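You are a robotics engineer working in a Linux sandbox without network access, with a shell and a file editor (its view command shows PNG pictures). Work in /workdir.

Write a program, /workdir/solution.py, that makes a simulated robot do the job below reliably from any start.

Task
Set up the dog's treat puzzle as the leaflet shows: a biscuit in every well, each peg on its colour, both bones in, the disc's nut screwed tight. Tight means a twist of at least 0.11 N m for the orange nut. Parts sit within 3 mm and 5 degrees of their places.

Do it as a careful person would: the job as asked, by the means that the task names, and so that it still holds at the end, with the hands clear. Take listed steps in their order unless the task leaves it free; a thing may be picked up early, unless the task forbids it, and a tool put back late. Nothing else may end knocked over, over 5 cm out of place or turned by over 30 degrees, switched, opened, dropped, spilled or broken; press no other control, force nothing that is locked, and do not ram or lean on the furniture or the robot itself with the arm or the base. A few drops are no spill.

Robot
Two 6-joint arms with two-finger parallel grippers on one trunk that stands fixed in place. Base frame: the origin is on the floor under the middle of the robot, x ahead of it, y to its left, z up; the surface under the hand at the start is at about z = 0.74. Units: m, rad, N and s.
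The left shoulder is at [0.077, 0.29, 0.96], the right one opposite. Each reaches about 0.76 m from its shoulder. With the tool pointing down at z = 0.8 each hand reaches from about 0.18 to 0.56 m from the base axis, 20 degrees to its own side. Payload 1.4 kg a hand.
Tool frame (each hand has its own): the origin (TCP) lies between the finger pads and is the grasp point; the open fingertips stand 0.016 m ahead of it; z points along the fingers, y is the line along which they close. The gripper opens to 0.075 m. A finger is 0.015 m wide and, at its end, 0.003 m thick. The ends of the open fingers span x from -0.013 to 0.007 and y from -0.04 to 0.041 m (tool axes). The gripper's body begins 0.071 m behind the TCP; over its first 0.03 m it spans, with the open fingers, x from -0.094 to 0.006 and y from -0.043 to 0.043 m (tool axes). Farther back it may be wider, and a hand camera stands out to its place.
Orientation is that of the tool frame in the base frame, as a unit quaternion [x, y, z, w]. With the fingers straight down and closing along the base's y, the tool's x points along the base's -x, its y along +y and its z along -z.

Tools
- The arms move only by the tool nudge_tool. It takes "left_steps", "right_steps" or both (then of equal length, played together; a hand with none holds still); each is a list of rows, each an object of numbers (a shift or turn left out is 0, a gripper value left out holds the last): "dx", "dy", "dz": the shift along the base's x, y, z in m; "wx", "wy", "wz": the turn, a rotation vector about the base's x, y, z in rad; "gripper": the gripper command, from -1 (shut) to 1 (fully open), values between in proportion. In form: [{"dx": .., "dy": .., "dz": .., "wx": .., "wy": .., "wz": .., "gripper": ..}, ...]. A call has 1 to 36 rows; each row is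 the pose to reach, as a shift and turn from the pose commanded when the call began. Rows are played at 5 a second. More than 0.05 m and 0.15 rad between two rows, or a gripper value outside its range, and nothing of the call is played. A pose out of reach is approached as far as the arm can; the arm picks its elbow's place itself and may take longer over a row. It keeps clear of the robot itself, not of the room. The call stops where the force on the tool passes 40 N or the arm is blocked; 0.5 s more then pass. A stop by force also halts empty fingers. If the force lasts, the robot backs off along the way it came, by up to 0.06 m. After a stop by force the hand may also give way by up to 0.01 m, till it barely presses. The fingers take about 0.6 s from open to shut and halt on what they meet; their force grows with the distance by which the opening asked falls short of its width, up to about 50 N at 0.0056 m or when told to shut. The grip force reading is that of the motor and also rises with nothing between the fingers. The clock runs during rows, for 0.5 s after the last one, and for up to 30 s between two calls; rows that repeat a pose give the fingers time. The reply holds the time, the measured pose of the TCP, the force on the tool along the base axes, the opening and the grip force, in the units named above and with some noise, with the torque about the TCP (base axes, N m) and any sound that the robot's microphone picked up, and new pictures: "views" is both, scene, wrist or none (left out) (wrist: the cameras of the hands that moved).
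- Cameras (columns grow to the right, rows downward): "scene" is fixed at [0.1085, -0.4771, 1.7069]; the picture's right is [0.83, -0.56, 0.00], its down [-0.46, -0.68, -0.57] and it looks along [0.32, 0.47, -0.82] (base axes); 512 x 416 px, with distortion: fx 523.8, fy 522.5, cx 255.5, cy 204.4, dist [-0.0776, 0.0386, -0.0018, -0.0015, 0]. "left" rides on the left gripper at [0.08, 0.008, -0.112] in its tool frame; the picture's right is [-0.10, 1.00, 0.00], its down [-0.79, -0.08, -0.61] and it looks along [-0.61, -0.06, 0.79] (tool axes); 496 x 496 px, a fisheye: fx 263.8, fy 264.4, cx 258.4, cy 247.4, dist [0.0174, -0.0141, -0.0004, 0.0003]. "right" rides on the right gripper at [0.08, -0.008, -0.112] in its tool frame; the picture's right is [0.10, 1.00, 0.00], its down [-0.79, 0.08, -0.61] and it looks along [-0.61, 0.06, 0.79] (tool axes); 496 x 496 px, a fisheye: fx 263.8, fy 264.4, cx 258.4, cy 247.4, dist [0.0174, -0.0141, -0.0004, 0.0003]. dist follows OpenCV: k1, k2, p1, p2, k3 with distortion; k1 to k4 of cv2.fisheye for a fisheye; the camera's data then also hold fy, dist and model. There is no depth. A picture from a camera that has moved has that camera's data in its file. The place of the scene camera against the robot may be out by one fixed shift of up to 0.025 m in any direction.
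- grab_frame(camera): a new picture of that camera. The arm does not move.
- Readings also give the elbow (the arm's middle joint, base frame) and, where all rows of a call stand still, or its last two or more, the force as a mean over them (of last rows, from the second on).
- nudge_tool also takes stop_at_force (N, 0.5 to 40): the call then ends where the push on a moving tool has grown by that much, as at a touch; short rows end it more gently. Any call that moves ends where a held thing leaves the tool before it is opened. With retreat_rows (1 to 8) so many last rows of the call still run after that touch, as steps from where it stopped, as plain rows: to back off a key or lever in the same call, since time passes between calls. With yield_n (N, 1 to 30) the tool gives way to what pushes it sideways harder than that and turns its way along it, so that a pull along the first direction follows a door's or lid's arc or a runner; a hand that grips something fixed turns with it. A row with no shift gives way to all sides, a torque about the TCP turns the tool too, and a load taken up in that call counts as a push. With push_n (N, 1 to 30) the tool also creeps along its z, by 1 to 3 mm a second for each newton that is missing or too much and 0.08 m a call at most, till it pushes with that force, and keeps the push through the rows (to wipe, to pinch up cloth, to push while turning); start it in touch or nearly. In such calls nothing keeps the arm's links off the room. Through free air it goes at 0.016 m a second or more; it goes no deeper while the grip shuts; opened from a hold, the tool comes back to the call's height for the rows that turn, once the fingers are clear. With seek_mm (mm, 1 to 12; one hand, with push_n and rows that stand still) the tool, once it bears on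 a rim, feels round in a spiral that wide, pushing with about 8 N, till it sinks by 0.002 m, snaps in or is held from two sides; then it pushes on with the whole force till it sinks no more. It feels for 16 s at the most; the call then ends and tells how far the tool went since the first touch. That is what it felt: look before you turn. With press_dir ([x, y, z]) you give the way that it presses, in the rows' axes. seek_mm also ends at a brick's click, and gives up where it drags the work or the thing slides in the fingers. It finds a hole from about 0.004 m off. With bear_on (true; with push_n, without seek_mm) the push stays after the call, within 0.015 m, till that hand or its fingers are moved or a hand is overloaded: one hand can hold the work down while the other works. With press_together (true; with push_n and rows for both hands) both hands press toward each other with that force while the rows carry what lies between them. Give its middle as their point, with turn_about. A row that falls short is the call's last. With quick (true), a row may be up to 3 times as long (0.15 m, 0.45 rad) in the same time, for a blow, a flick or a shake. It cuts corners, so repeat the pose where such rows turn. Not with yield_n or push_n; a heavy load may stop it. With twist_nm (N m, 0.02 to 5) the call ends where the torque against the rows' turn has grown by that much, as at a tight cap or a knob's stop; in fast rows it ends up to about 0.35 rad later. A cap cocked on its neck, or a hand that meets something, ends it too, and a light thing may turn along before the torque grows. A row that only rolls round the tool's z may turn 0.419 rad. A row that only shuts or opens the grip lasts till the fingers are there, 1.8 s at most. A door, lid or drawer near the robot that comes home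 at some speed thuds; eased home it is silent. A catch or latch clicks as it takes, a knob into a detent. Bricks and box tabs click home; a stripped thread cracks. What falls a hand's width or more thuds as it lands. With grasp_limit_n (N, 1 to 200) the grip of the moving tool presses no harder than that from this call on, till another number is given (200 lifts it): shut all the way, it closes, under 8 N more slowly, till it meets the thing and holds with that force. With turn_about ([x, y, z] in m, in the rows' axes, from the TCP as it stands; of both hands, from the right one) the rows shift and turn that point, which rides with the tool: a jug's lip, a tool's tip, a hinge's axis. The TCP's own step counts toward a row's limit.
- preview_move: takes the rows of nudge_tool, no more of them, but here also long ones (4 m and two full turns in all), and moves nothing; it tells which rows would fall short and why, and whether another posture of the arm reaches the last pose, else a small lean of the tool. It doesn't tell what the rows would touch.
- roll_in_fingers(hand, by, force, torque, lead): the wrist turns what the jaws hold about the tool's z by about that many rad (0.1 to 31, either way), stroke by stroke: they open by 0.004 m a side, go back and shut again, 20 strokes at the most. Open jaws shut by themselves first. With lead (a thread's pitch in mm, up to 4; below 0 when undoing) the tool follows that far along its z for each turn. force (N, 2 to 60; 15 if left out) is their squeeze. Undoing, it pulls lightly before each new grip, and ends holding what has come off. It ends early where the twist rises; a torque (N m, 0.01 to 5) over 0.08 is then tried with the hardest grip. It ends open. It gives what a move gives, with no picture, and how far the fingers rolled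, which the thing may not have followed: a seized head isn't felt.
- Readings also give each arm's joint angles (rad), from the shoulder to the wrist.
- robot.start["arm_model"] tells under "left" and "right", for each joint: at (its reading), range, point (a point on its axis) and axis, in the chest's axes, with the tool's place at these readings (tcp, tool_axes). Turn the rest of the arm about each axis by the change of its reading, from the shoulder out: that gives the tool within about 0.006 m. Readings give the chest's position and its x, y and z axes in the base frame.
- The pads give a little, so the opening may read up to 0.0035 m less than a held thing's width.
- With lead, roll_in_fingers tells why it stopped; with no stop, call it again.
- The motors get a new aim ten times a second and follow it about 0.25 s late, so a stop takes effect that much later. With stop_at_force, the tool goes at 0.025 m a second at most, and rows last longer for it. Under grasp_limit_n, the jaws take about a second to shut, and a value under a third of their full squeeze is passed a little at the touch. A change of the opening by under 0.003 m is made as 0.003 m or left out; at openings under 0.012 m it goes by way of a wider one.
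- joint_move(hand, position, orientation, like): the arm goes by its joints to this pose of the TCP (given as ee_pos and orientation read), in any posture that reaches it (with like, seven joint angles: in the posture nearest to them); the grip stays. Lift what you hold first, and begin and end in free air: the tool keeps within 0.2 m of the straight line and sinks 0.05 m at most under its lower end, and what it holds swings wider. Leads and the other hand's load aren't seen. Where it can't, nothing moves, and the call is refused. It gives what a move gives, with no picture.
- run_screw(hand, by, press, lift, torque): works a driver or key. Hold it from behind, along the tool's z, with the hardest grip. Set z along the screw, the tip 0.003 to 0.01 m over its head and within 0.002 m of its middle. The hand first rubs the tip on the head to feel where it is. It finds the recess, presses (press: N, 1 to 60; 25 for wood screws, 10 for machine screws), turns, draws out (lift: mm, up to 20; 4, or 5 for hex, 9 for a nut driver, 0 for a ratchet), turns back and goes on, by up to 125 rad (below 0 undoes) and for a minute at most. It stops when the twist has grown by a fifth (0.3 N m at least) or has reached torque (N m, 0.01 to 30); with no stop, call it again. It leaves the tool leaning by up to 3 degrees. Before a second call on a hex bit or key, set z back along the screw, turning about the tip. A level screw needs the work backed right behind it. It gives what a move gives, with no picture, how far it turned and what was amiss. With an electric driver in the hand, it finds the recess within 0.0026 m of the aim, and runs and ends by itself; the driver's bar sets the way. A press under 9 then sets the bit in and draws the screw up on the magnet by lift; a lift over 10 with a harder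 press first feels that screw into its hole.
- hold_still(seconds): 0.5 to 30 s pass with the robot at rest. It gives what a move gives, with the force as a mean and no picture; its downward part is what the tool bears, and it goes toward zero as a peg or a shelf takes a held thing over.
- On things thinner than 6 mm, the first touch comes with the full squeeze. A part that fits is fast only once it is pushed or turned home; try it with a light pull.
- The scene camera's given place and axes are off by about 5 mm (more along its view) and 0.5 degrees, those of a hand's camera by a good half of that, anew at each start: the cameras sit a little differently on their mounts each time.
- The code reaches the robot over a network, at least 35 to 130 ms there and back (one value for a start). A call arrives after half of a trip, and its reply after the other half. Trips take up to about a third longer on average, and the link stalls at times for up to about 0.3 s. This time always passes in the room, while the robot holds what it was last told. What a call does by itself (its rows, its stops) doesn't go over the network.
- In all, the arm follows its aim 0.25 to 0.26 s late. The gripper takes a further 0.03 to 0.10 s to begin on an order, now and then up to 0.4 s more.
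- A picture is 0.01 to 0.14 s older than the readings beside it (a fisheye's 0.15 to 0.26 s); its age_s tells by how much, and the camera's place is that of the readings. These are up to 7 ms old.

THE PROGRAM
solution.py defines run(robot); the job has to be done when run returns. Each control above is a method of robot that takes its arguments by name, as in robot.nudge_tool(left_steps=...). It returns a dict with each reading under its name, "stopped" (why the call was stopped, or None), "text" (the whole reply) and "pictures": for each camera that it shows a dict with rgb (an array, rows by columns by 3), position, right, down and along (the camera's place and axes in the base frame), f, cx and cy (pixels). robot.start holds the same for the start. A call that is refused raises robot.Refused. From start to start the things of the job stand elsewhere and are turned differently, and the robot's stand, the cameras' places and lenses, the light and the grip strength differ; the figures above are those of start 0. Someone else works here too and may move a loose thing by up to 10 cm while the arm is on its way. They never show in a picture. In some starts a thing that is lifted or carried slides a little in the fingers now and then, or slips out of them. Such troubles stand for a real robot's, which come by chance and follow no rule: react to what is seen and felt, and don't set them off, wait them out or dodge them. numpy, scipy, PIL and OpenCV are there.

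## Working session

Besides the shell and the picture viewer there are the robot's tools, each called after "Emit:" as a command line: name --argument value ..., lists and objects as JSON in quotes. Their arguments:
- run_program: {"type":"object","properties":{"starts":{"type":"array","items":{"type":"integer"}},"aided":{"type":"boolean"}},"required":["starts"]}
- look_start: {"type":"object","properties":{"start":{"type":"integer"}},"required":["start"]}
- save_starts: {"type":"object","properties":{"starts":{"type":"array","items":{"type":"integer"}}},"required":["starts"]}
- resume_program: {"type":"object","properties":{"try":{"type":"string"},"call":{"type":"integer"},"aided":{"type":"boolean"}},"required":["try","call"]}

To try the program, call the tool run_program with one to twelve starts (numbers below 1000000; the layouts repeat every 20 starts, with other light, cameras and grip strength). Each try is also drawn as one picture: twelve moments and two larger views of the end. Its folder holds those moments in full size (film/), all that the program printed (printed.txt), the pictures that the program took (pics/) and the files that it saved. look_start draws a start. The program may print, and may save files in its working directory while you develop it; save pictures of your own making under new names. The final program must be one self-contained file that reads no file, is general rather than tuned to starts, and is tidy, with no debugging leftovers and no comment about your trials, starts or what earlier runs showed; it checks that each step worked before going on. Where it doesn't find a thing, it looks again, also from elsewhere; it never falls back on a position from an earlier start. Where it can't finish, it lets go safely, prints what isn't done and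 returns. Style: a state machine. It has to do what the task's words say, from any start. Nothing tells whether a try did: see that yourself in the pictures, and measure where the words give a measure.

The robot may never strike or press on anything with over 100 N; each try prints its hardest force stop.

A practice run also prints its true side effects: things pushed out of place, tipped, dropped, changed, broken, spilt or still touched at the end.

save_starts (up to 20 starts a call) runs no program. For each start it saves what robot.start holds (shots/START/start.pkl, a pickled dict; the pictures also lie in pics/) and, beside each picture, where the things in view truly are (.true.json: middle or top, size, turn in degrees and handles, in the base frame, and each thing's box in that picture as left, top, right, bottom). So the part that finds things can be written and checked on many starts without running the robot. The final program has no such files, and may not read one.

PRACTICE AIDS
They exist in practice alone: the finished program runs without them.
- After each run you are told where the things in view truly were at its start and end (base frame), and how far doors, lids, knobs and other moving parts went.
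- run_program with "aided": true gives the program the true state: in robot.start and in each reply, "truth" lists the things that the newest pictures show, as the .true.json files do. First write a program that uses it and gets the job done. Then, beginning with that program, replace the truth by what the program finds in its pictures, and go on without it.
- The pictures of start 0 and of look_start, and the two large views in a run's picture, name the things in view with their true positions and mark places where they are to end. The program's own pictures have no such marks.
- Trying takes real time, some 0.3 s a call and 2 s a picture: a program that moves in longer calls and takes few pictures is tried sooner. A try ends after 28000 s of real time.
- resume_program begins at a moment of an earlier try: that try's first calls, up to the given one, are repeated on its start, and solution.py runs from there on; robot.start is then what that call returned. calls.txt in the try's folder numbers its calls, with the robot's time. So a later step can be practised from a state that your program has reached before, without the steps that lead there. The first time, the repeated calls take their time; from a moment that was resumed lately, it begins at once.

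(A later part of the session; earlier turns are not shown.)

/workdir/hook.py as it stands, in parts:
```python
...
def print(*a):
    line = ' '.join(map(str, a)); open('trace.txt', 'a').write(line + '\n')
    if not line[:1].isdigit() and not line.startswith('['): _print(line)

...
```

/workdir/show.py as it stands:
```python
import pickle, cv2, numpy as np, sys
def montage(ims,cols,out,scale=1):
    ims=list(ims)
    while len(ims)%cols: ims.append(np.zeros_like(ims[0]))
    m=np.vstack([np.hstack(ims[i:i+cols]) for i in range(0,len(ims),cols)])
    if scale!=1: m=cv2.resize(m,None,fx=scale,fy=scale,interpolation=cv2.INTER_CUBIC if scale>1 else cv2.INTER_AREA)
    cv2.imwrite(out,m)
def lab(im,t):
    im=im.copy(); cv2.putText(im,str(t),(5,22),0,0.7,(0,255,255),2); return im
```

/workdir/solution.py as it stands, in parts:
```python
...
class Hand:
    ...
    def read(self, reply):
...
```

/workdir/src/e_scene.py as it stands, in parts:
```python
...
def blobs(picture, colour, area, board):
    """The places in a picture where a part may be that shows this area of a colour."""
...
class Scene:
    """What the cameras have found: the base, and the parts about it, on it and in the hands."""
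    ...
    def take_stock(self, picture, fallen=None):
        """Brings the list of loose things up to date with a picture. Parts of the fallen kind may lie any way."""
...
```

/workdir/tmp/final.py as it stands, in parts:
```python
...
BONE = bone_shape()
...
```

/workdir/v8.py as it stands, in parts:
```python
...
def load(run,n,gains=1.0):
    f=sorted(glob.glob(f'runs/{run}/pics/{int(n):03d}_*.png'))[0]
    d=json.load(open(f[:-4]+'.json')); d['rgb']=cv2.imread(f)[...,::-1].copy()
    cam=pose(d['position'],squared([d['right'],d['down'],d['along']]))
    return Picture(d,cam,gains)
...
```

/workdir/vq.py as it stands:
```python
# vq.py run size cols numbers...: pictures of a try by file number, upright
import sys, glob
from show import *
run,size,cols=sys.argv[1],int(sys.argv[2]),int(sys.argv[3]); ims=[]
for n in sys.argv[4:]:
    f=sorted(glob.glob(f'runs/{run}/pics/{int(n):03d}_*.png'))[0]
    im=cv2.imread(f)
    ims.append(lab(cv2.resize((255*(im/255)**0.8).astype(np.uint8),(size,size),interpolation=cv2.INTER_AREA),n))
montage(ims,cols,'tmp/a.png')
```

```bash
cd /workdir; python3 mk_final.py; python3 -c "exec(open('solution.py').read())"; python3 -m pyflakes solution.py 2>&1 | head; grep -n "trace\|pickle\|open(" solution.py | head; awk 'length>120' solution.py | wc -l; wc -l solution.py; diff bak/final_037.py solution.py; cp solution.py bak/final_040.py; rm -rf bak/src_040; cp -r src bak/src_040; md5sum solution.py; df -h /workdir | tail -1
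```

```text
2053 lines
python3.13: No module named pyflakes
0
2052 solution.py
905a906
> FAR_SIDE = 0.69
910a912
> TALL_PARTS = collections.Counter([DISC, NUT, BONE, BONE, *PEGS.values()])
978a981,989
> def patches(picture, mask, area):
>     """The middles of a mask's patches that could be about this many square metres of the table."""
>     mask = cv2.morphologyEx(mask.astype(np.uint8), cv2.MORPH_OPEN, np.ones((3, 3), np.uint8))
>     _, _, stats, middles = cv2.connectedComponentsWithStats(mask)
>     distances = length(picture.on_plane(middles, TABLE_HEIGHT) - picture.camera[:3, 3])
>     sizes = stats[:, cv2.CC_STAT_AREA] * (distances / picture.focal[0]) ** 2 / area
>     return middles[(sizes > 0.15) & (sizes < 3) & (distances < 0.45) & (np.arange(len(sizes)) > 0)]
> 
> 
980c991
<     """The middles of the patches of a colour that could be about this many square metres of the table."""
---
>     """The places in a picture where a part may be that shows this area of a colour."""
982a994
>     pixels = np.argwhere(mask)[:, ::-1]
985c997
<         far = picture.on_plane(np.argwhere(mask)[:, ::-1], TABLE_HEIGHT - 0.1)
---
>         far = picture.on_plane(pixels, TABLE_HEIGHT - 0.1)
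988,992c1000,1005
<     mask = cv2.morphologyEx(mask.astype(np.uint8), cv2.MORPH_OPEN, np.ones((3, 3), np.uint8))
<     _, _, stats, middles = cv2.connectedComponentsWithStats(mask)
<     distances = length(picture.on_plane(middles, TABLE_HEIGHT) - picture.camera[:3, 3])
<     sizes = stats[:, cv2.CC_STAT_AREA] * (distances / picture.focal[0]) ** 2 / area
<     return middles[(sizes > 0.15) & (sizes < 3) & (distances < 0.45) & (np.arange(len(sizes)) > 0)]
---
>     found = list(patches(picture, mask, area))
>     if colour == "cream":
>         # A bone's patch may run into that of the leaflet behind it, so the far side is cut off for a second search.
>         mask[mask] = picture.on_plane(pixels, TABLE_HEIGHT)[:, 0] < FAR_SIDE
>         found += [middle for middle in patches(picture, mask, area) if all(length(middle - old) > 4 for old in found)]
>     return found
1036a1050,1055
>     @property
>     def free_air(self):
>         """The height that nothing unknown reaches: that of the mats, or of a part on them that is yet to be found."""
>         missing = TALL_PARTS - collections.Counter(thing.shape for thing in self.things)
>         return self.table + MAT_THICK * MM + max((shape.height for shape in missing), default=0.0)
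> 
1131c1150,1151
<         points = carried(thing.pose, thing.shape.points[::5])
---
>         """Whether a thing should show well: not hidden, not far off and not at a grazing angle."""
>         points, sight = carried(thing.pose, thing.shape.points[::5]), picture.camera[:3, 3] - thing.middle
1134c1154
<         return clear.mean() > 0.7 and length(thing.middle - picture.camera[:3, 3]) < 0.4
---
>         return clear.mean() > 0.7 and length(sight) < 0.4 and unit(sight)[2] > np.sin(20 * DEG)
1259c1279
< Plan = collections.namedtuple("Plan", "cost heading tilt opening turn")
---
> Plan = collections.namedtuple("Plan", "cost heading opening righting tilt turn")
1289a1310,1316
> def righted(thing, heading):
>     """The pose of a thing that leans over an edge, once fingers with this heading have rolled it upright."""
>     along, middle = rotation(heading * UP)[:, 0], pose(thing.middle)
>     roll = np.cross(thing.pose[:3, 2], UP) @ along
>     return moved(middle, np.r_[MAT_THICK / 2 * MM * UP, roll * along]) @ inverse(middle) @ thing.pose
> 
> 
1331c1358
<         return min(lowest - self.scene.table - MAT_THICK * MM, *[self.scene.room(*body) for body in bodies])
---
>         return min(lowest - self.scene.free_air, *[self.scene.room(*body) for body in bodies])
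1417,1419c1444,1447
<     def taking(self, thing, heading, tilt):
<         """The cost of taking a thing this way, and the opening for it, which is narrow where there is little room."""
<         cost, hold = self.grip_cost(thing, thing.pose, heading, tilt, self.rise(thing)), HOLDS[thing.shape]
---
>     def taking(self, thing, heading, tilt, righting):
>         """The cost of taking a thing this way, and the way. The opening is narrow where there is little room."""
>         frame, hold = righted(thing, heading) if righting else thing.pose, HOLDS[thing.shape]
>         cost = self.grip_cost(thing, frame, heading, tilt, self.rise(thing)) + 20 * righting
1422c1450
<         tool = raised(grip_pose(thing.shape, thing.pose, heading, tilt), self.scene.sunk(thing))
---
>         tool = raised(grip_pose(thing.shape, frame, heading, tilt), self.scene.sunk(thing))
1426,1427c1454,1455
<                 return cost + extra + 3 * max(8 - room / MM, 0), heading, opening
<         return np.inf, heading, hold.opening
---
>                 return cost + extra + 3 * max(8 - room / MM, 0), heading, opening, righting
>         return np.inf, heading, hold.opening, righting
1439a1468
>         rightings = [False, True] if lean_of(thing.pose) > 7 * DEG else [False]
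1446c1475,1476
<                 taking, way, opening = min(self.taking(thing, way, tilt) for way in ways)
---
>                 taking, way, *manner = min(self.taking(thing, way, tilt, righting)
>                                            for way in ways for righting in rightings)
1448c1478
<                     plans.append(Plan(tilt / DEG + taking + giving, way, tilt, opening, heading + swing - way))
---
>                     plans.append(Plan(tilt / DEG + taking + giving, way, *manner, tilt, heading + swing - way))
1482a1513,1515
>         def gripped():
>             return righted(thing, plan.heading) if plan.righting else thing.pose
> 
1486c1519
<             while tilt < plan.tilt + 5 * DEG and hand.bend_at(grip_pose(shape, thing.pose, heading, tilt)) < 0.65:
---
>             while tilt < plan.tilt + 5 * DEG and hand.bend_at(grip_pose(shape, gripped(), heading, tilt)) < 0.65:
1488c1521
<             return grip_pose(shape, thing.pose, heading, tilt)
---
>             return grip_pose(shape, gripped(), heading, tilt)
1502c1535
<         thing.put(thing.pose, hand)
---
>         thing.put(gripped(), hand)
dec49d3c6834bb91df873a4cbc55c131  solution.py
/dev/vda        252G  7.1G   75G   9% /
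```

```bash
cd /workdir; python3 - <<'EOF'
exec(open('v8.py').read().split("if __name__")[0])
p=load('037_start46',74); p.rgb[:]=0
sc=Scene(); sc.take_stock(p,BONE); print([blobs(p,c,1e-3,sc.frame) for c in ('cream','crust','red')], sc.free_air)
EOF
```

```text
[[], [], []] 0.79
```

Emit:
run_program --starts '[55,56,57,58,59,60,61,62,63,64,65,66]'

```text
start 55: the program ran to its end; ended at 1483 s after 827 calls; force stops 0; side effects: none; picture: runs/040_start55/film.png
truly, at the start (base frame, m): treat puzzle base middle [0.53, 0.085, 0.779], turned -90.0 degrees; dog biscuit middle [0.44, -0.203, 0.757], turned -166.0 degrees; dog biscuit middle [0.453, -0.257, 0.757], turned -126.0 degrees; dog biscuit middle [0.466, -0.312, 0.757], turned -86.0 degrees; dog biscuit middle [0.493, -0.193, 0.757], turned -46.0 degrees; dog biscuit middle [0.506, -0.248, 0.757], turned -6.0 degrees; dog biscuit middle [0.519, -0.302, 0.757], turned 34.0 degrees; dog biscuit middle [0.545, -0.184, 0.757], turned 74.0 degrees; dog biscuit middle [0.558, -0.238, 0.757], turned 114.0 degrees; dog biscuit middle [0.571, -0.293, 0.757], turned 154.0 degrees; red peg middle [0.463, 0.382, 0.769], turned -170.0 degrees; yellow peg middle [0.452, 0.448, 0.769], turned -170.0 degrees; blue peg middle [0.474, 0.317, 0.769], turned -170.0 degrees; bone lid middle [0.634, -0.152, 0.76], turned -76.0 degrees; bone lid middle [0.651, -0.225, 0.76], turned -76.0 degrees; green disc middle [0.611, 0.408, 0.761], turned -140.0 degrees
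truly, at the end (base frame, m): treat puzzle base middle [0.53, 0.085, 0.779], turned -90.0 degrees; red peg middle [0.462, 0.195, 0.792], turned 164.0 degrees; yellow peg middle [0.53, 0.194, 0.792], turned 157.0 degrees; blue peg middle [0.599, 0.194, 0.792], turned 176.0 degrees; bone lid middle [0.582, -0.025, 0.783], turned -90.0 degrees; bone lid middle [0.479, -0.025, 0.783], turned -90.0 degrees; green disc middle [0.53, 0.084, 0.79], turned -91.0 degrees; orange nut middle [0.53, 0.085, 0.814], turned -74.0 degrees; grey peg board middle [0.566, 0.4, 0.744], turned -80.0 degrees; grey biscuit board middle [0.566, -0.232, 0.744], turned -76.0 degrees

start 56: the program ran to its end; ended at 1498 s after 865 calls; force stops 0; side effects: none; picture: runs/040_start56/film.png
truly, at the start (base frame, m): treat puzzle base middle [0.53, 0.085, 0.779], turned -90.0 degrees; dog biscuit middle [0.44, -0.187, 0.757], turned -168.0 degrees; dog biscuit middle [0.452, -0.242, 0.757], turned -128.0 degrees; dog biscuit middle [0.464, -0.297, 0.757], turned -88.0 degrees; dog biscuit middle [0.493, -0.179, 0.757], turned -48.0 degrees; dog biscuit middle [0.504, -0.234, 0.757], turned -8.0 degrees; dog biscuit middle [0.516, -0.289, 0.757], turned 32.0 degrees; dog biscuit middle [0.545, -0.171, 0.757], turned 72.0 degrees; dog biscuit middle [0.557, -0.226, 0.757], turned 112.0 degrees; dog biscuit middle [0.569, -0.281, 0.757], turned 152.0 degrees; red peg middle [0.462, 0.368, 0.769], turned -168.0 degrees; yellow peg middle [0.449, 0.433, 0.769], turned -168.0 degrees; blue peg middle [0.476, 0.303, 0.769], turned -168.0 degrees; bone lid middle [0.635, -0.142, 0.76], turned -78.0 degrees; bone lid middle [0.651, -0.215, 0.76], turned -78.0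 degrees; green disc middle [0.609, 0.399, 0.761], turned -138.0 degrees
truly, at the end (base frame, m): treat puzzle base middle [0.53, 0.085, 0.779], turned -90.0 degrees; red peg middle [0.462, 0.194, 0.792], turned 168.0 degrees; yellow peg middle [0.531, 0.195, 0.792], turned 161.0 degrees; blue peg middle [0.599, 0.194, 0.792], turned -179.0 degrees; bone lid middle [0.582, -0.026, 0.783], turned -90.0 degrees; bone lid middle [0.479, -0.025, 0.783], turned -90.0 degrees; green disc middle [0.53, 0.085, 0.79], turned -90.0 degrees; orange nut middle [0.53, 0.085, 0.814], turned -77.0 degrees; grey peg board middle [0.565, 0.39, 0.744], turned -78.0 degrees; grey biscuit board middle [0.565, -0.22, 0.744], turned -78.0 degrees

start 57: the program ran to its end; ended at 1415 s after 861 calls; force stops 0; side effects: none; picture: runs/040_start57/film.png
truly, at the start (base frame, m): treat puzzle base middle [0.53, 0.085, 0.779], turned -90.0 degrees; dog biscuit middle [0.439, -0.181, 0.757], turned -173.0 degrees; dog biscuit middle [0.445, -0.237, 0.757], turned -133.0 degrees; dog biscuit middle [0.452, -0.292, 0.757], turned -93.0 degrees; dog biscuit middle [0.492, -0.178, 0.757], turned -53.0 degrees; dog biscuit middle [0.498, -0.233, 0.757], turned -13.0 degrees; dog biscuit middle [0.505, -0.289, 0.757], turned 27.0 degrees; dog biscuit middle [0.544, -0.174, 0.757], turned 67.0 degrees; dog biscuit middle [0.551, -0.229, 0.757], turned 107.0 degrees; dog biscuit middle [0.558, -0.285, 0.757], turned 147.0 degrees; red peg middle [0.462, 0.368, 0.769], turned -168.0 degrees; yellow peg middle [0.449, 0.433, 0.769], turned -168.0 degrees; blue peg middle [0.476, 0.303, 0.769], turned -168.0 degrees; bone lid middle [0.636, -0.152, 0.76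], turned -83.0 degrees; bone lid middle [0.646, -0.227, 0.76], turned -83.0 degrees; green disc middle [0.609, 0.399, 0.761], turned -138.0 degrees
truly, at the end (base frame, m): treat puzzle base middle [0.53, 0.085, 0.779], turned -90.0 degrees; red peg middle [0.462, 0.195, 0.792], turned 169.0 degrees; yellow peg middle [0.531, 0.194, 0.792], turned 161.0 degrees; blue peg middle [0.599, 0.194, 0.792], turned -179.0 degrees; bone lid middle [0.582, -0.026, 0.783], turned -90.0 degrees; bone lid middle [0.477, -0.024, 0.783], turned -90.0 degrees; green disc middle [0.53, 0.084, 0.79], turned -91.0 degrees; orange nut middle [0.53, 0.085, 0.814], turned -61.0 degrees; grey peg board middle [0.565, 0.39, 0.744], turned -78.0 degrees; grey biscuit board middle [0.56, -0.224, 0.744], turned -83.0 degrees

start 58: the program ran to its end; ended at 1541 s after 904 calls; force stops 0; side effects: none; picture: runs/040_start58/film.png
truly, at the start (base frame, m): treat puzzle base middle [0.53, 0.085, 0.779], turned -90.0 degrees; dog biscuit middle [0.44, -0.187, 0.757], turned -168.0 degrees; dog biscuit middle [0.452, -0.242, 0.757], turned -128.0 degrees; dog biscuit middle [0.464, -0.297, 0.757], turned -88.0 degrees; dog biscuit middle [0.493, -0.179, 0.757], turned -48.0 degrees; dog biscuit middle [0.504, -0.234, 0.757], turned -8.0 degrees; dog biscuit middle [0.516, -0.289, 0.757], turned 32.0 degrees; dog biscuit middle [0.545, -0.171, 0.757], turned 72.0 degrees; dog biscuit middle [0.557, -0.226, 0.757], turned 112.0 degrees; dog biscuit middle [0.569, -0.281, 0.757], turned 152.0 degrees; red peg middle [0.462, 0.368, 0.769], turned -168.0 degrees; yellow peg middle [0.449, 0.433, 0.769], turned -168.0 degrees; blue peg middle [0.476,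 0.303, 0.769], turned -168.0 degrees; bone lid middle [0.635, -0.142, 0.76], turned -78.0 degrees; bone lid middle [0.651, -0.215, 0.76], turned -78.0 degrees; green disc middle [0.609, 0.399, 0.761], turned -138.0 degrees
truly, at the end (base frame, m): treat puzzle base middle [0.53, 0.085, 0.779], turned -90.0 degrees; red peg middle [0.461, 0.194, 0.792], turned 168.0 degrees; yellow peg middle [0.531, 0.195, 0.792], turned -173.0 degrees; blue peg middle [0.598, 0.196, 0.792], turned -180.0 degrees; bone lid middle [0.581, -0.026, 0.783], turned -90.0 degrees; bone lid middle [0.478, -0.026, 0.783], turned -90.0 degrees; green disc middle [0.53, 0.084, 0.79], turned -90.0 degrees; orange nut middle [0.53, 0.085, 0.814], turned -56.0 degrees; grey peg board middle [0.565, 0.39, 0.744], turned -78.0 degrees; grey biscuit board middle [0.565, -0.22, 0.744], turned -78.0 degrees
Setback at the nut on the stud: stopped in row 12 (right hand): the held thing left the tool; the commanded pose is now the measured one
Setback at each peg on its colour: the yellow peg has slipped

start 59: the program ran to its end; ended at 1395 s after 824 calls; force stops 0; side effects: none; picture: runs/040_start59/film.png
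truly, at the start (base frame, m): treat puzzle base middle [0.53, 0.085, 0.779], turned -90.0 degrees; dog biscuit middle [0.44, -0.187, 0.757], turned -168.0 degrees; dog biscuit middle [0.452, -0.242, 0.757], turned -128.0 degrees; dog biscuit middle [0.464, -0.297, 0.757], turned -88.0 degrees; dog biscuit middle [0.493, -0.179, 0.757], turned -48.0 degrees; dog biscuit middle [0.504, -0.234, 0.757], turned -8.0 degrees; dog biscuit middle [0.516, -0.289, 0.757], turned 32.0 degrees; dog biscuit middle [0.545, -0.171, 0.757], turned 72.0 degrees; dog biscuit middle [0.557, -0.226, 0.757], turned 112.0 degrees; dog biscuit middle [0.569, -0.281, 0.757], turned 152.0 degrees; red peg middle [0.462, 0.368, 0.769], turned -168.0 degrees; yellow peg middle [0.449, 0.433, 0.769], turned -168.0 degrees; blue peg middle [0.476, 0.303, 0.769], turned -168.0 degrees; bone lid middle [0.635, -0.142, 0.76], turned -78.0 degrees; bone lid middle [0.651, -0.215, 0.76], turned -78.0 degrees; green disc middle [0.609, 0.399, 0.761], turned -138.0 degrees
truly, at the end (base frame, m): treat puzzle base middle [0.53, 0.085, 0.779], turned -90.0 degrees; red peg middle [0.462, 0.196, 0.792], turned 168.0 degrees; yellow peg middle [0.531, 0.195, 0.792], turned 161.0 degrees; blue peg middle [0.599, 0.194, 0.792], turned 180.0 degrees; bone lid middle [0.582, -0.025, 0.783], turned -90.0 degrees; bone lid middle [0.477, -0.024, 0.783], turned -90.0 degrees; green disc middle [0.53, 0.084, 0.79], turned -91.0 degrees; orange nut middle [0.53, 0.085, 0.814], turned -76.0 degrees; grey peg board middle [0.565, 0.39, 0.744], turned -78.0 degrees; grey biscuit board middle [0.565, -0.22, 0.744], turned -78.0 degrees

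start 60: the program ran to its end; ended at 1418 s after 859 calls; force stops 0; side effects: none; picture: runs/040_start60/film.png
truly, at the start (base frame, m): treat puzzle base middle [0.53, 0.085, 0.779], turned -90.0 degrees; dog biscuit middle [0.437, -0.2, 0.757], turned -168.0 degrees; dog biscuit middle [0.449, -0.255, 0.757], turned -128.0 degrees; dog biscuit middle [0.46, -0.31, 0.757], turned -88.0 degrees; dog biscuit middle [0.49, -0.192, 0.757], turned -48.0 degrees; dog biscuit middle [0.501, -0.247, 0.757], turned -8.0 degrees; dog biscuit middle [0.513, -0.302, 0.757], turned 32.0 degrees; dog biscuit middle [0.542, -0.184, 0.757], turned 72.0 degrees; dog biscuit middle [0.554, -0.239, 0.757], turned 112.0 degrees; dog biscuit middle [0.565, -0.293, 0.757], turned 152.0 degrees; red peg middle [0.462, 0.368, 0.769], turned -168.0 degrees; yellow peg middle [0.449, 0.433, 0.769], turned -168.0 degrees; blue peg middle [0.476, 0.303, 0.769], turned -168.0 degrees; bone lid middle [0.632, -0.154, 0.76], turned -78.0 degrees; bone lid middle [0.647, -0.228, 0.76], turned -78.0 degrees; green disc middle [0.609, 0.399, 0.761], turned -138.0 degrees
truly, at the end (base frame, m): treat puzzle base middle [0.53, 0.085, 0.779], turned -90.0 degrees; red peg middle [0.461, 0.194, 0.792], turned 168.0 degrees; yellow peg middle [0.531, 0.194, 0.792], turned 161.0 degrees; blue peg middle [0.599, 0.194, 0.792], turned -180.0 degrees; bone lid middle [0.583, -0.024, 0.783], turned -90.0 degrees; bone lid middle [0.477, -0.026, 0.783], turned -90.0 degrees; green disc middle [0.53, 0.084, 0.79], turned -91.0 degrees; orange nut middle [0.53, 0.085, 0.814], turned -75.0 degrees; grey peg board middle [0.565, 0.39, 0.744], turned -78.0 degrees; grey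 biscuit board middle [0.562, -0.233, 0.744], turned -78.0 degrees
Setback at a biscuit in every well: the biscuit is not where it was

start 61: the program ran to its end; ended at 1465 s after 881 calls; force stops 0; side effects: none; picture: runs/040_start61/film.png
truly, at the start (base frame, m): treat puzzle base middle [0.53, 0.085, 0.779], turned -90.0 degrees; dog biscuit middle [0.44, -0.223, 0.757], turned -164.0 degrees; dog biscuit middle [0.455, -0.276, 0.757], turned -124.0 degrees; dog biscuit middle [0.47, -0.33, 0.757], turned -84.0 degrees; dog biscuit middle [0.492, -0.211, 0.757], turned -44.0 degrees; dog biscuit middle [0.507, -0.265, 0.757], turned -4.0 degrees; dog biscuit middle [0.522, -0.319, 0.757], turned 36.0 degrees; dog biscuit middle [0.544, -0.2, 0.757], turned 76.0 degrees; dog biscuit middle [0.559, -0.254, 0.757], turned 116.0 degrees; dog biscuit middle [0.574, -0.308, 0.757], turned 156.0 degrees; red peg middle [0.462, 0.368, 0.769], turned -168.0 degrees; yellow peg middle [0.449, 0.433, 0.769], turned -168.0 degrees; blue peg middle [0.476, 0.303, 0.769], turned -168.0 degrees; bone lid middle [0.632, -0.165, 0.76], turned -74.0 degrees; bone lid middle [0.652, -0.237, 0.76], turned -74.0 degrees; green disc middle [0.609, 0.399, 0.761], turned -138.0 degrees
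truly, at the end (base frame, m): treat puzzle base middle [0.53, 0.085, 0.779], turned -90.0 degrees; red peg middle [0.461, 0.194, 0.792], turned 168.0 degrees; yellow peg middle [0.529, 0.195, 0.792], turned 161.0 degrees; blue peg middle [0.599, 0.194, 0.792], turned -179.0 degrees; bone lid middle [0.583, -0.025, 0.783], turned -90.0 degrees; bone lid middle [0.478, -0.025, 0.783], turned -90.0 degrees; green disc middle [0.529, 0.084, 0.79], turned -91.0 degrees; orange nut middle [0.53, 0.085, 0.814], turned -70.0 degrees; grey peg board middle [0.565, 0.39, 0.744], turned -78.0 degrees; grey biscuit board middle [0.567, -0.248, 0.744], turned -74.0 degrees
Setback at a biscuit in every well: the biscuit is not where it was

start 62: the program ran to its end; ended at 1446 s after 818 calls; force stops 0; side effects: none; picture: runs/040_start62/film.png
truly, at the start (base frame, m): treat puzzle base middle [0.53, 0.085, 0.779], turned -90.0 degrees; dog biscuit middle [0.439, -0.2, 0.757], turned -166.0 degrees; dog biscuit middle [0.453, -0.254, 0.757], turned -126.0 degrees; dog biscuit middle [0.467, -0.309, 0.757], turned -86.0 degrees; dog biscuit middle [0.491, -0.19, 0.757], turned -46.0 degrees; dog biscuit middle [0.505, -0.244, 0.757], turned -6.0 degrees; dog biscuit middle [0.519, -0.298, 0.757], turned 34.0 degrees; dog biscuit middle [0.543, -0.18, 0.757], turned 74.0 degrees; dog biscuit middle [0.557, -0.234, 0.757], turned 114.0 degrees; dog biscuit middle [0.571, -0.288, 0.757], turned 154.0 degrees; red peg middle [0.462, 0.368, 0.769], turned -168.0 degrees; yellow peg middle [0.449, 0.433, 0.769], turned -168.0 degrees; blue peg middle [0.476, 0.303, 0.769], turned -168.0 degrees; bone lid middle [0.632, -0.147, 0.76], turned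 -76.0 degrees; bone lid middle [0.651, -0.219, 0.76], turned -76.0 degrees; green disc middle [0.609, 0.399, 0.761], turned -138.0 degrees
truly, at the end (base frame, m): treat puzzle base middle [0.53, 0.085, 0.779], turned -90.0 degrees; red peg middle [0.462, 0.195, 0.792], turned 168.0 degrees; yellow peg middle [0.53, 0.195, 0.792], turned 161.0 degrees; blue peg middle [0.599, 0.194, 0.792], turned -180.0 degrees; bone lid middle [0.582, -0.026, 0.783], turned -90.0 degrees; bone lid middle [0.477, -0.024, 0.783], turned -90.0 degrees; green disc middle [0.53, 0.084, 0.79], turned -92.0 degrees; orange nut middle [0.53, 0.085, 0.814], turned -72.0 degrees; grey peg board middle [0.565, 0.39, 0.744], turned -78.0 degrees; grey biscuit board middle [0.565, -0.228, 0.744], turned -76.0 degrees
Setback at a biscuit in every well: the biscuit is not where it was

start 63: the program ran to its end; ended at 1452 s after 841 calls; force stops 0; side effects: none; picture: runs/040_start63/film.png
truly, at the start (base frame, m): treat puzzle base middle [0.53, 0.085, 0.779], turned -90.0 degrees; dog biscuit middle [0.435, -0.201, 0.757], turned -166.0 degrees; dog biscuit middle [0.448, -0.255, 0.757], turned -126.0 degrees; dog biscuit middle [0.461, -0.309, 0.757], turned -86.0 degrees; dog biscuit middle [0.487, -0.191, 0.757], turned -46.0 degrees; dog biscuit middle [0.5, -0.245, 0.757], turned -6.0 degrees; dog biscuit middle [0.514, -0.3, 0.757], turned 34.0 degrees; dog biscuit middle [0.539, -0.181, 0.757], turned 74.0 degrees; dog biscuit middle [0.552, -0.235, 0.757], turned 114.0 degrees; dog biscuit middle [0.566, -0.29, 0.757], turned 154.0 degrees; red peg middle [0.462, 0.368, 0.769], turned -168.0 degrees; yellow peg middle [0.449, 0.433,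 0.769], turned -168.0 degrees; blue peg middle [0.476, 0.303, 0.769], turned -168.0 degrees; bone lid middle [0.628, -0.149, 0.76], turned -76.0 degrees; bone lid middle [0.646, -0.222, 0.76], turned -76.0 degrees; green disc middle [0.609, 0.399, 0.761], turned -138.0 degrees
truly, at the end (base frame, m): treat puzzle base middle [0.53, 0.085, 0.779], turned -90.0 degrees; red peg middle [0.463, 0.196, 0.792], turned 168.0 degrees; yellow peg middle [0.531, 0.194, 0.792], turned 161.0 degrees; blue peg middle [0.599, 0.195, 0.792], turned -180.0 degrees; bone lid middle [0.582, -0.024, 0.783], turned -90.0 degrees; bone lid middle [0.479, -0.025, 0.783], turned -90.0 degrees; green disc middle [0.53, 0.084, 0.79], turned -91.0 degrees; orange nut middle [0.53, 0.085, 0.814], turned -73.0 degrees; grey peg board middle [0.565, 0.39, 0.744], turned -78.0 degrees; grey biscuit board middle [0.56, -0.229, 0.744], turned -76.0 degrees

start 64: the program ran to its end; ended at 1474 s after 865 calls; force stops 0; side effects: none; picture: runs/040_start64/film.png
truly, at the start (base frame, m): treat puzzle base middle [0.53, 0.085, 0.779], turned -90.0 degrees; dog biscuit middle [0.437, -0.196, 0.757], turned -168.0 degrees; dog biscuit middle [0.448, -0.251, 0.757], turned -128.0 degrees; dog biscuit middle [0.459, -0.306, 0.757], turned -88.0 degrees; dog biscuit middle [0.489, -0.188, 0.757], turned -48.0 degrees; dog biscuit middle [0.501, -0.243, 0.757], turned -8.0 degrees; dog biscuit middle [0.512, -0.298, 0.757], turned 32.0 degrees; dog biscuit middle [0.542, -0.181, 0.757], turned 72.0 degrees; dog biscuit middle [0.553, -0.236, 0.757], turned 112.0 degrees; dog biscuit middle [0.564, -0.29, 0.757], turned 152.0 degrees; red peg middle [0.462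, 0.368, 0.769], turned -168.0 degrees; yellow peg middle [0.449, 0.433, 0.769], turned -168.0 degrees; blue peg middle [0.476, 0.303, 0.769], turned -168.0 degrees; bone lid middle [0.632, -0.152, 0.76], turned -78.0 degrees; bone lid middle [0.647, -0.225, 0.76], turned -78.0 degrees; green disc middle [0.609, 0.399, 0.761], turned -138.0 degrees
truly, at the end (base frame, m): treat puzzle base middle [0.53, 0.085, 0.779], turned -90.0 degrees; red peg middle [0.461, 0.195, 0.792], turned 168.0 degrees; yellow peg middle [0.53, 0.194, 0.792], turned 160.0 degrees; blue peg middle [0.598, 0.194, 0.792], turned -180.0 degrees; bone lid middle [0.582, -0.026, 0.783], turned -90.0 degrees; bone lid middle [0.478, -0.024, 0.783], turned -90.0 degrees; green disc middle [0.531, 0.085, 0.79], turned -91.0 degrees; orange nut middle [0.53, 0.085, 0.814], turned -73.0 degrees; grey peg board middle [0.565, 0.39, 0.744], turned -78.0 degrees; grey biscuit board middle [0.561, -0.23, 0.744], turned -78.0 degrees
Setback at the nut on the stud: the nut is not where it was

start 65: the program ran to its end; ended at 1450 s after 854 calls; force stops 0; side effects: none; picture: runs/040_start65/film.png
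truly, at the start (base frame, m): treat puzzle base middle [0.53, 0.085, 0.779], turned -90.0 degrees; dog biscuit middle [0.44, -0.196, 0.757], turned -167.0 degrees; dog biscuit middle [0.453, -0.25, 0.757], turned -127.0 degrees; dog biscuit middle [0.466, -0.305, 0.757], turned -87.0 degrees; dog biscuit middle [0.492, -0.186, 0.757], turned -47.0 degrees; dog biscuit middle [0.505, -0.241, 0.757], turned -7.0 degrees; dog biscuit middle [0.518, -0.295, 0.757], turned 33.0 degrees; dog biscuit middle [0.544, -0.177, 0.757], turned 73.0 degrees; dog biscuit middle [0.557, -0.231, 0.757], turned 113.0 degrees; dog biscuit middle [0.57, -0.286, 0.757], turned 153.0 degrees; red peg middle [0.462, 0.368, 0.769], turned -168.0 degrees; yellow peg middle [0.449, 0.433, 0.769], turned -168.0 degrees; blue peg middle [0.476, 0.303, 0.769], turned -168.0 degrees; bone lid middle [0.634, -0.145, 0.76], turned -77.0 degrees; bone lid middle [0.651, -0.218, 0.76], turned -77.0 degrees; green disc middle [0.609, 0.399, 0.761], turned -138.0 degrees
truly, at the end (base frame, m): treat puzzle base middle [0.53, 0.085, 0.779], turned -90.0 degrees; red peg middle [0.461, 0.196, 0.792], turned 168.0 degrees; yellow peg middle [0.531, 0.194, 0.792], turned 160.0 degrees; blue peg middle [0.599, 0.194, 0.792], turned 180.0 degrees; bone lid middle [0.583, -0.026, 0.783], turned -90.0 degrees; bone lid middle [0.479, -0.024, 0.783], turned -90.0 degrees; green disc middle [0.53, 0.084, 0.79], turned -91.0 degrees; orange nut middle [0.53, 0.085, 0.814], turned -75.0 degrees; grey peg board middle [0.565, 0.39, 0.744], turned -78.0 degrees; grey biscuit board middle [0.565, -0.225, 0.744], turned -77.0 degrees

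start 66: the program ran to its end; ended at 2030 s after 1240 calls; force stops 0; side effects: none; picture: runs/040_start66/film.png
truly, at the start (base frame, m): treat puzzle base middle [0.53, 0.085, 0.779], turned -90.0 degrees; dog biscuit middle [0.443, -0.196, 0.757], turned -168.0 degrees; dog biscuit middle [0.455, -0.251, 0.757], turned -128.0 degrees; dog biscuit middle [0.467, -0.306, 0.757], turned -88.0 degrees; dog biscuit middle [0.496, -0.188, 0.757], turned -48.0 degrees; dog biscuit middle [0.508, -0.243, 0.757], turned -8.0 degrees; dog biscuit middle [0.52, -0.297, 0.757], turned 32.0 degrees; dog biscuit middle [0.548, -0.179, 0.757], turned 72.0 degrees; dog biscuit middle [0.56, -0.234, 0.757], turned 112.0 degrees; dog biscuit middle [0.572, -0.289, 0.757], turned 152.0 degrees; red peg middle [0.462, 0.368, 0.769], turned -168.0 degrees; yellow peg middle [0.449, 0.433, 0.769], turned -168.0 degrees; blue peg middle [0.476, 0.303, 0.769], turned -168.0 degrees; bone lid middle [0.638, -0.149, 0.76], turned -78.0 degrees; bone lid middle [0.654, -0.223, 0.76], turned -78.0 degrees; green disc middle [0.609, 0.399, 0.761], turned -138.0 degrees
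truly, at the end (base frame, m): treat puzzle base middle [0.53, 0.085, 0.779], turned -90.0 degrees; dog biscuit middle [0.478, -0.026, 0.758], turned -53.0 degrees; dog biscuit middle [0.463, 0.196, 0.758], turned 12.0 degrees; dog biscuit middle [0.581, -0.027, 0.758], turned 179.0 degrees; red peg middle [0.406, 0.253, 0.762], turned 59.0 degrees; yellow peg middle [0.531, 0.196, 0.792], turned 166.0 degrees; blue peg middle [0.598, 0.195, 0.792], turned -180.0 degrees; bone lid middle [0.638, -0.149, 0.76], turned -78.0 degrees; bone lid middle [0.654, -0.223, 0.76], turned -78.0 degrees; green disc middle [0.529, 0.085, 0.79], turned -90.0 degrees; orange nut middle [0.53, 0.085, 0.814], turned -75.0 degrees; grey peg board middle [0.565, 0.39, 0.744], turned -78.0 degrees; grey biscuit board middle [0.568, -0.228, 0.744], turned -78.0 degrees
Setback at a biscuit in every well: the biscuit is not where it was
Setback at each peg on its colour: stopped in row 3 (left hand): the held thing left the tool; the commanded pose is now the measured one
Setback at each peg on its colour: stopped in row 7 (left hand): the held thing left the tool; the commanded pose is now the measured one
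Setback at each peg on its colour: stopped in row 6 (left hand): the held thing left the tool; the commanded pose is now the measured one
Setback at each peg on its colour: the red peg is not where it was
Setback at each peg on its colour: the red peg is not where it was
Setback at each peg on its colour: the red peg is not between the fingers
Setback at each peg on its colour: the red peg is not between the fingers
Setback at each peg on its colour: the fingers did not close on the red peg
Setback at each peg on its colour: the red peg is not where it was
Setback at each peg on its colour: the red peg is not where it was
Setback at each peg on its colour: the red peg is not where it was
Not done: each peg on its colour; both bones in; the disc set straight; the last check
```

```bash
cd /workdir; ls runs/040_start66/pics | grep png | sort -n | awk -F_ '$1>690' | tr '\n' ' ' | sed 's/.png//g;s/_left/L/g;s/_right/R/g'; echo; grep -n -i "stop\|left the" runs/040_start66/calls.txt | head; ls runs/040_start66/film
```

```text
709L 729L 748L 754L 784L 788L 792L 795L 799L 803L 806L 812L 815L 820L 825L 832L 836L 839L 842L 845L 848L 851L 854L 859L 863L 866L 870L 874L 878L 882L 885L 892L 899L 902L 905L 911L 918L 921L 924L 927L 930L 933L 936L 939L 942L 946L 954L 957L 960L 963L 966L 969L 972L 975L 978L 981L 984L 987L 990L 996L 999L 1002L 1005L 1008L 1011L 1015L 1018L 1021L 1024L 1027L 1030L 1033L 1039L 1042L 1045L 1048L 1051L 1054L 1057L 1060L 1063L 1066L 1069L 1072L 1075L 1080L 1086L 1089L 1092L 1095L 1098L 1101L 1104L 1107L 1110L 1115L 1121L 1124L 1127L 1130L 1133L 1136L 1139L 1142L 1146L 1149L 1152L 1155L 1158L 1162L 1170L 1173L 1176L 1179L 1182L 1185L 1188L 1191L 1194L 1197L 1200L 1203L 1206L 1213L 1216L 1219L 1222L 1225L 1228L 1231L 1234L 1237L 1240L 1243L 1246L 1249L 1255L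 1258L 1261L 1264L 1267L 1270L 1273L 1276L 1279L 1282L 1286L 1289L 1292L 1298L 1301L 1304L 
00_0s.png
01_48s.png
02_93s.png
03_149s.png
04_267s.png
05_479s.png
06_739s.png
07_961s.png
08_1187s.png
09_1387s.png
10_1710s.png
11_2030s.png
```

View /workdir/runs/040_start66/film.png

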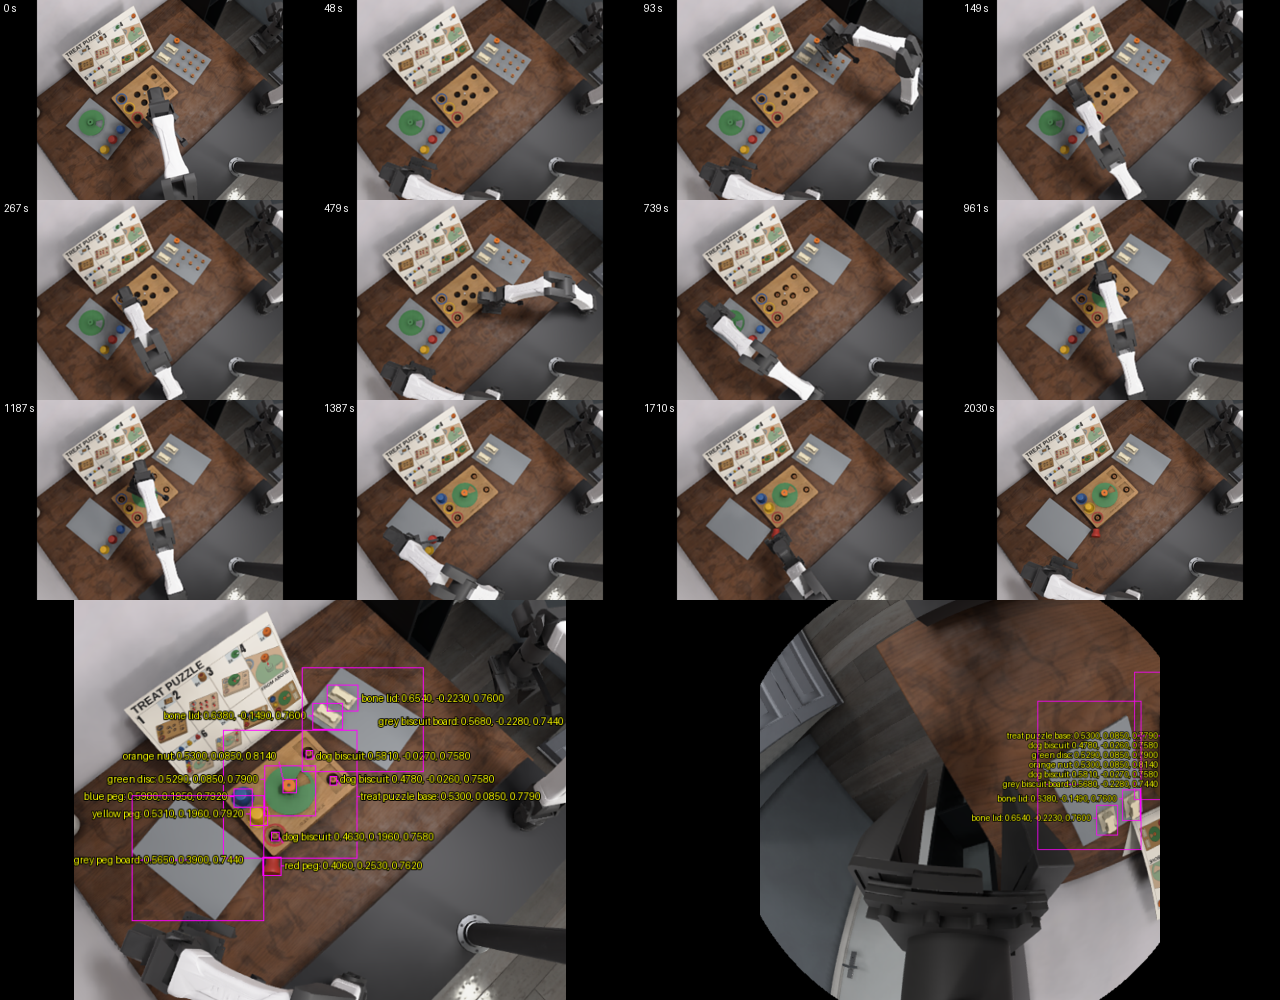

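```bash
cd /workdir; python3 vq.py 040_start66 300 5 866 870 874 878 882 885 892 899 902 905 911 918 921 924 927 930 933 936 939 942 946 954 957 960 963 2>&1 | tail -3
```

```text
(no output)
```

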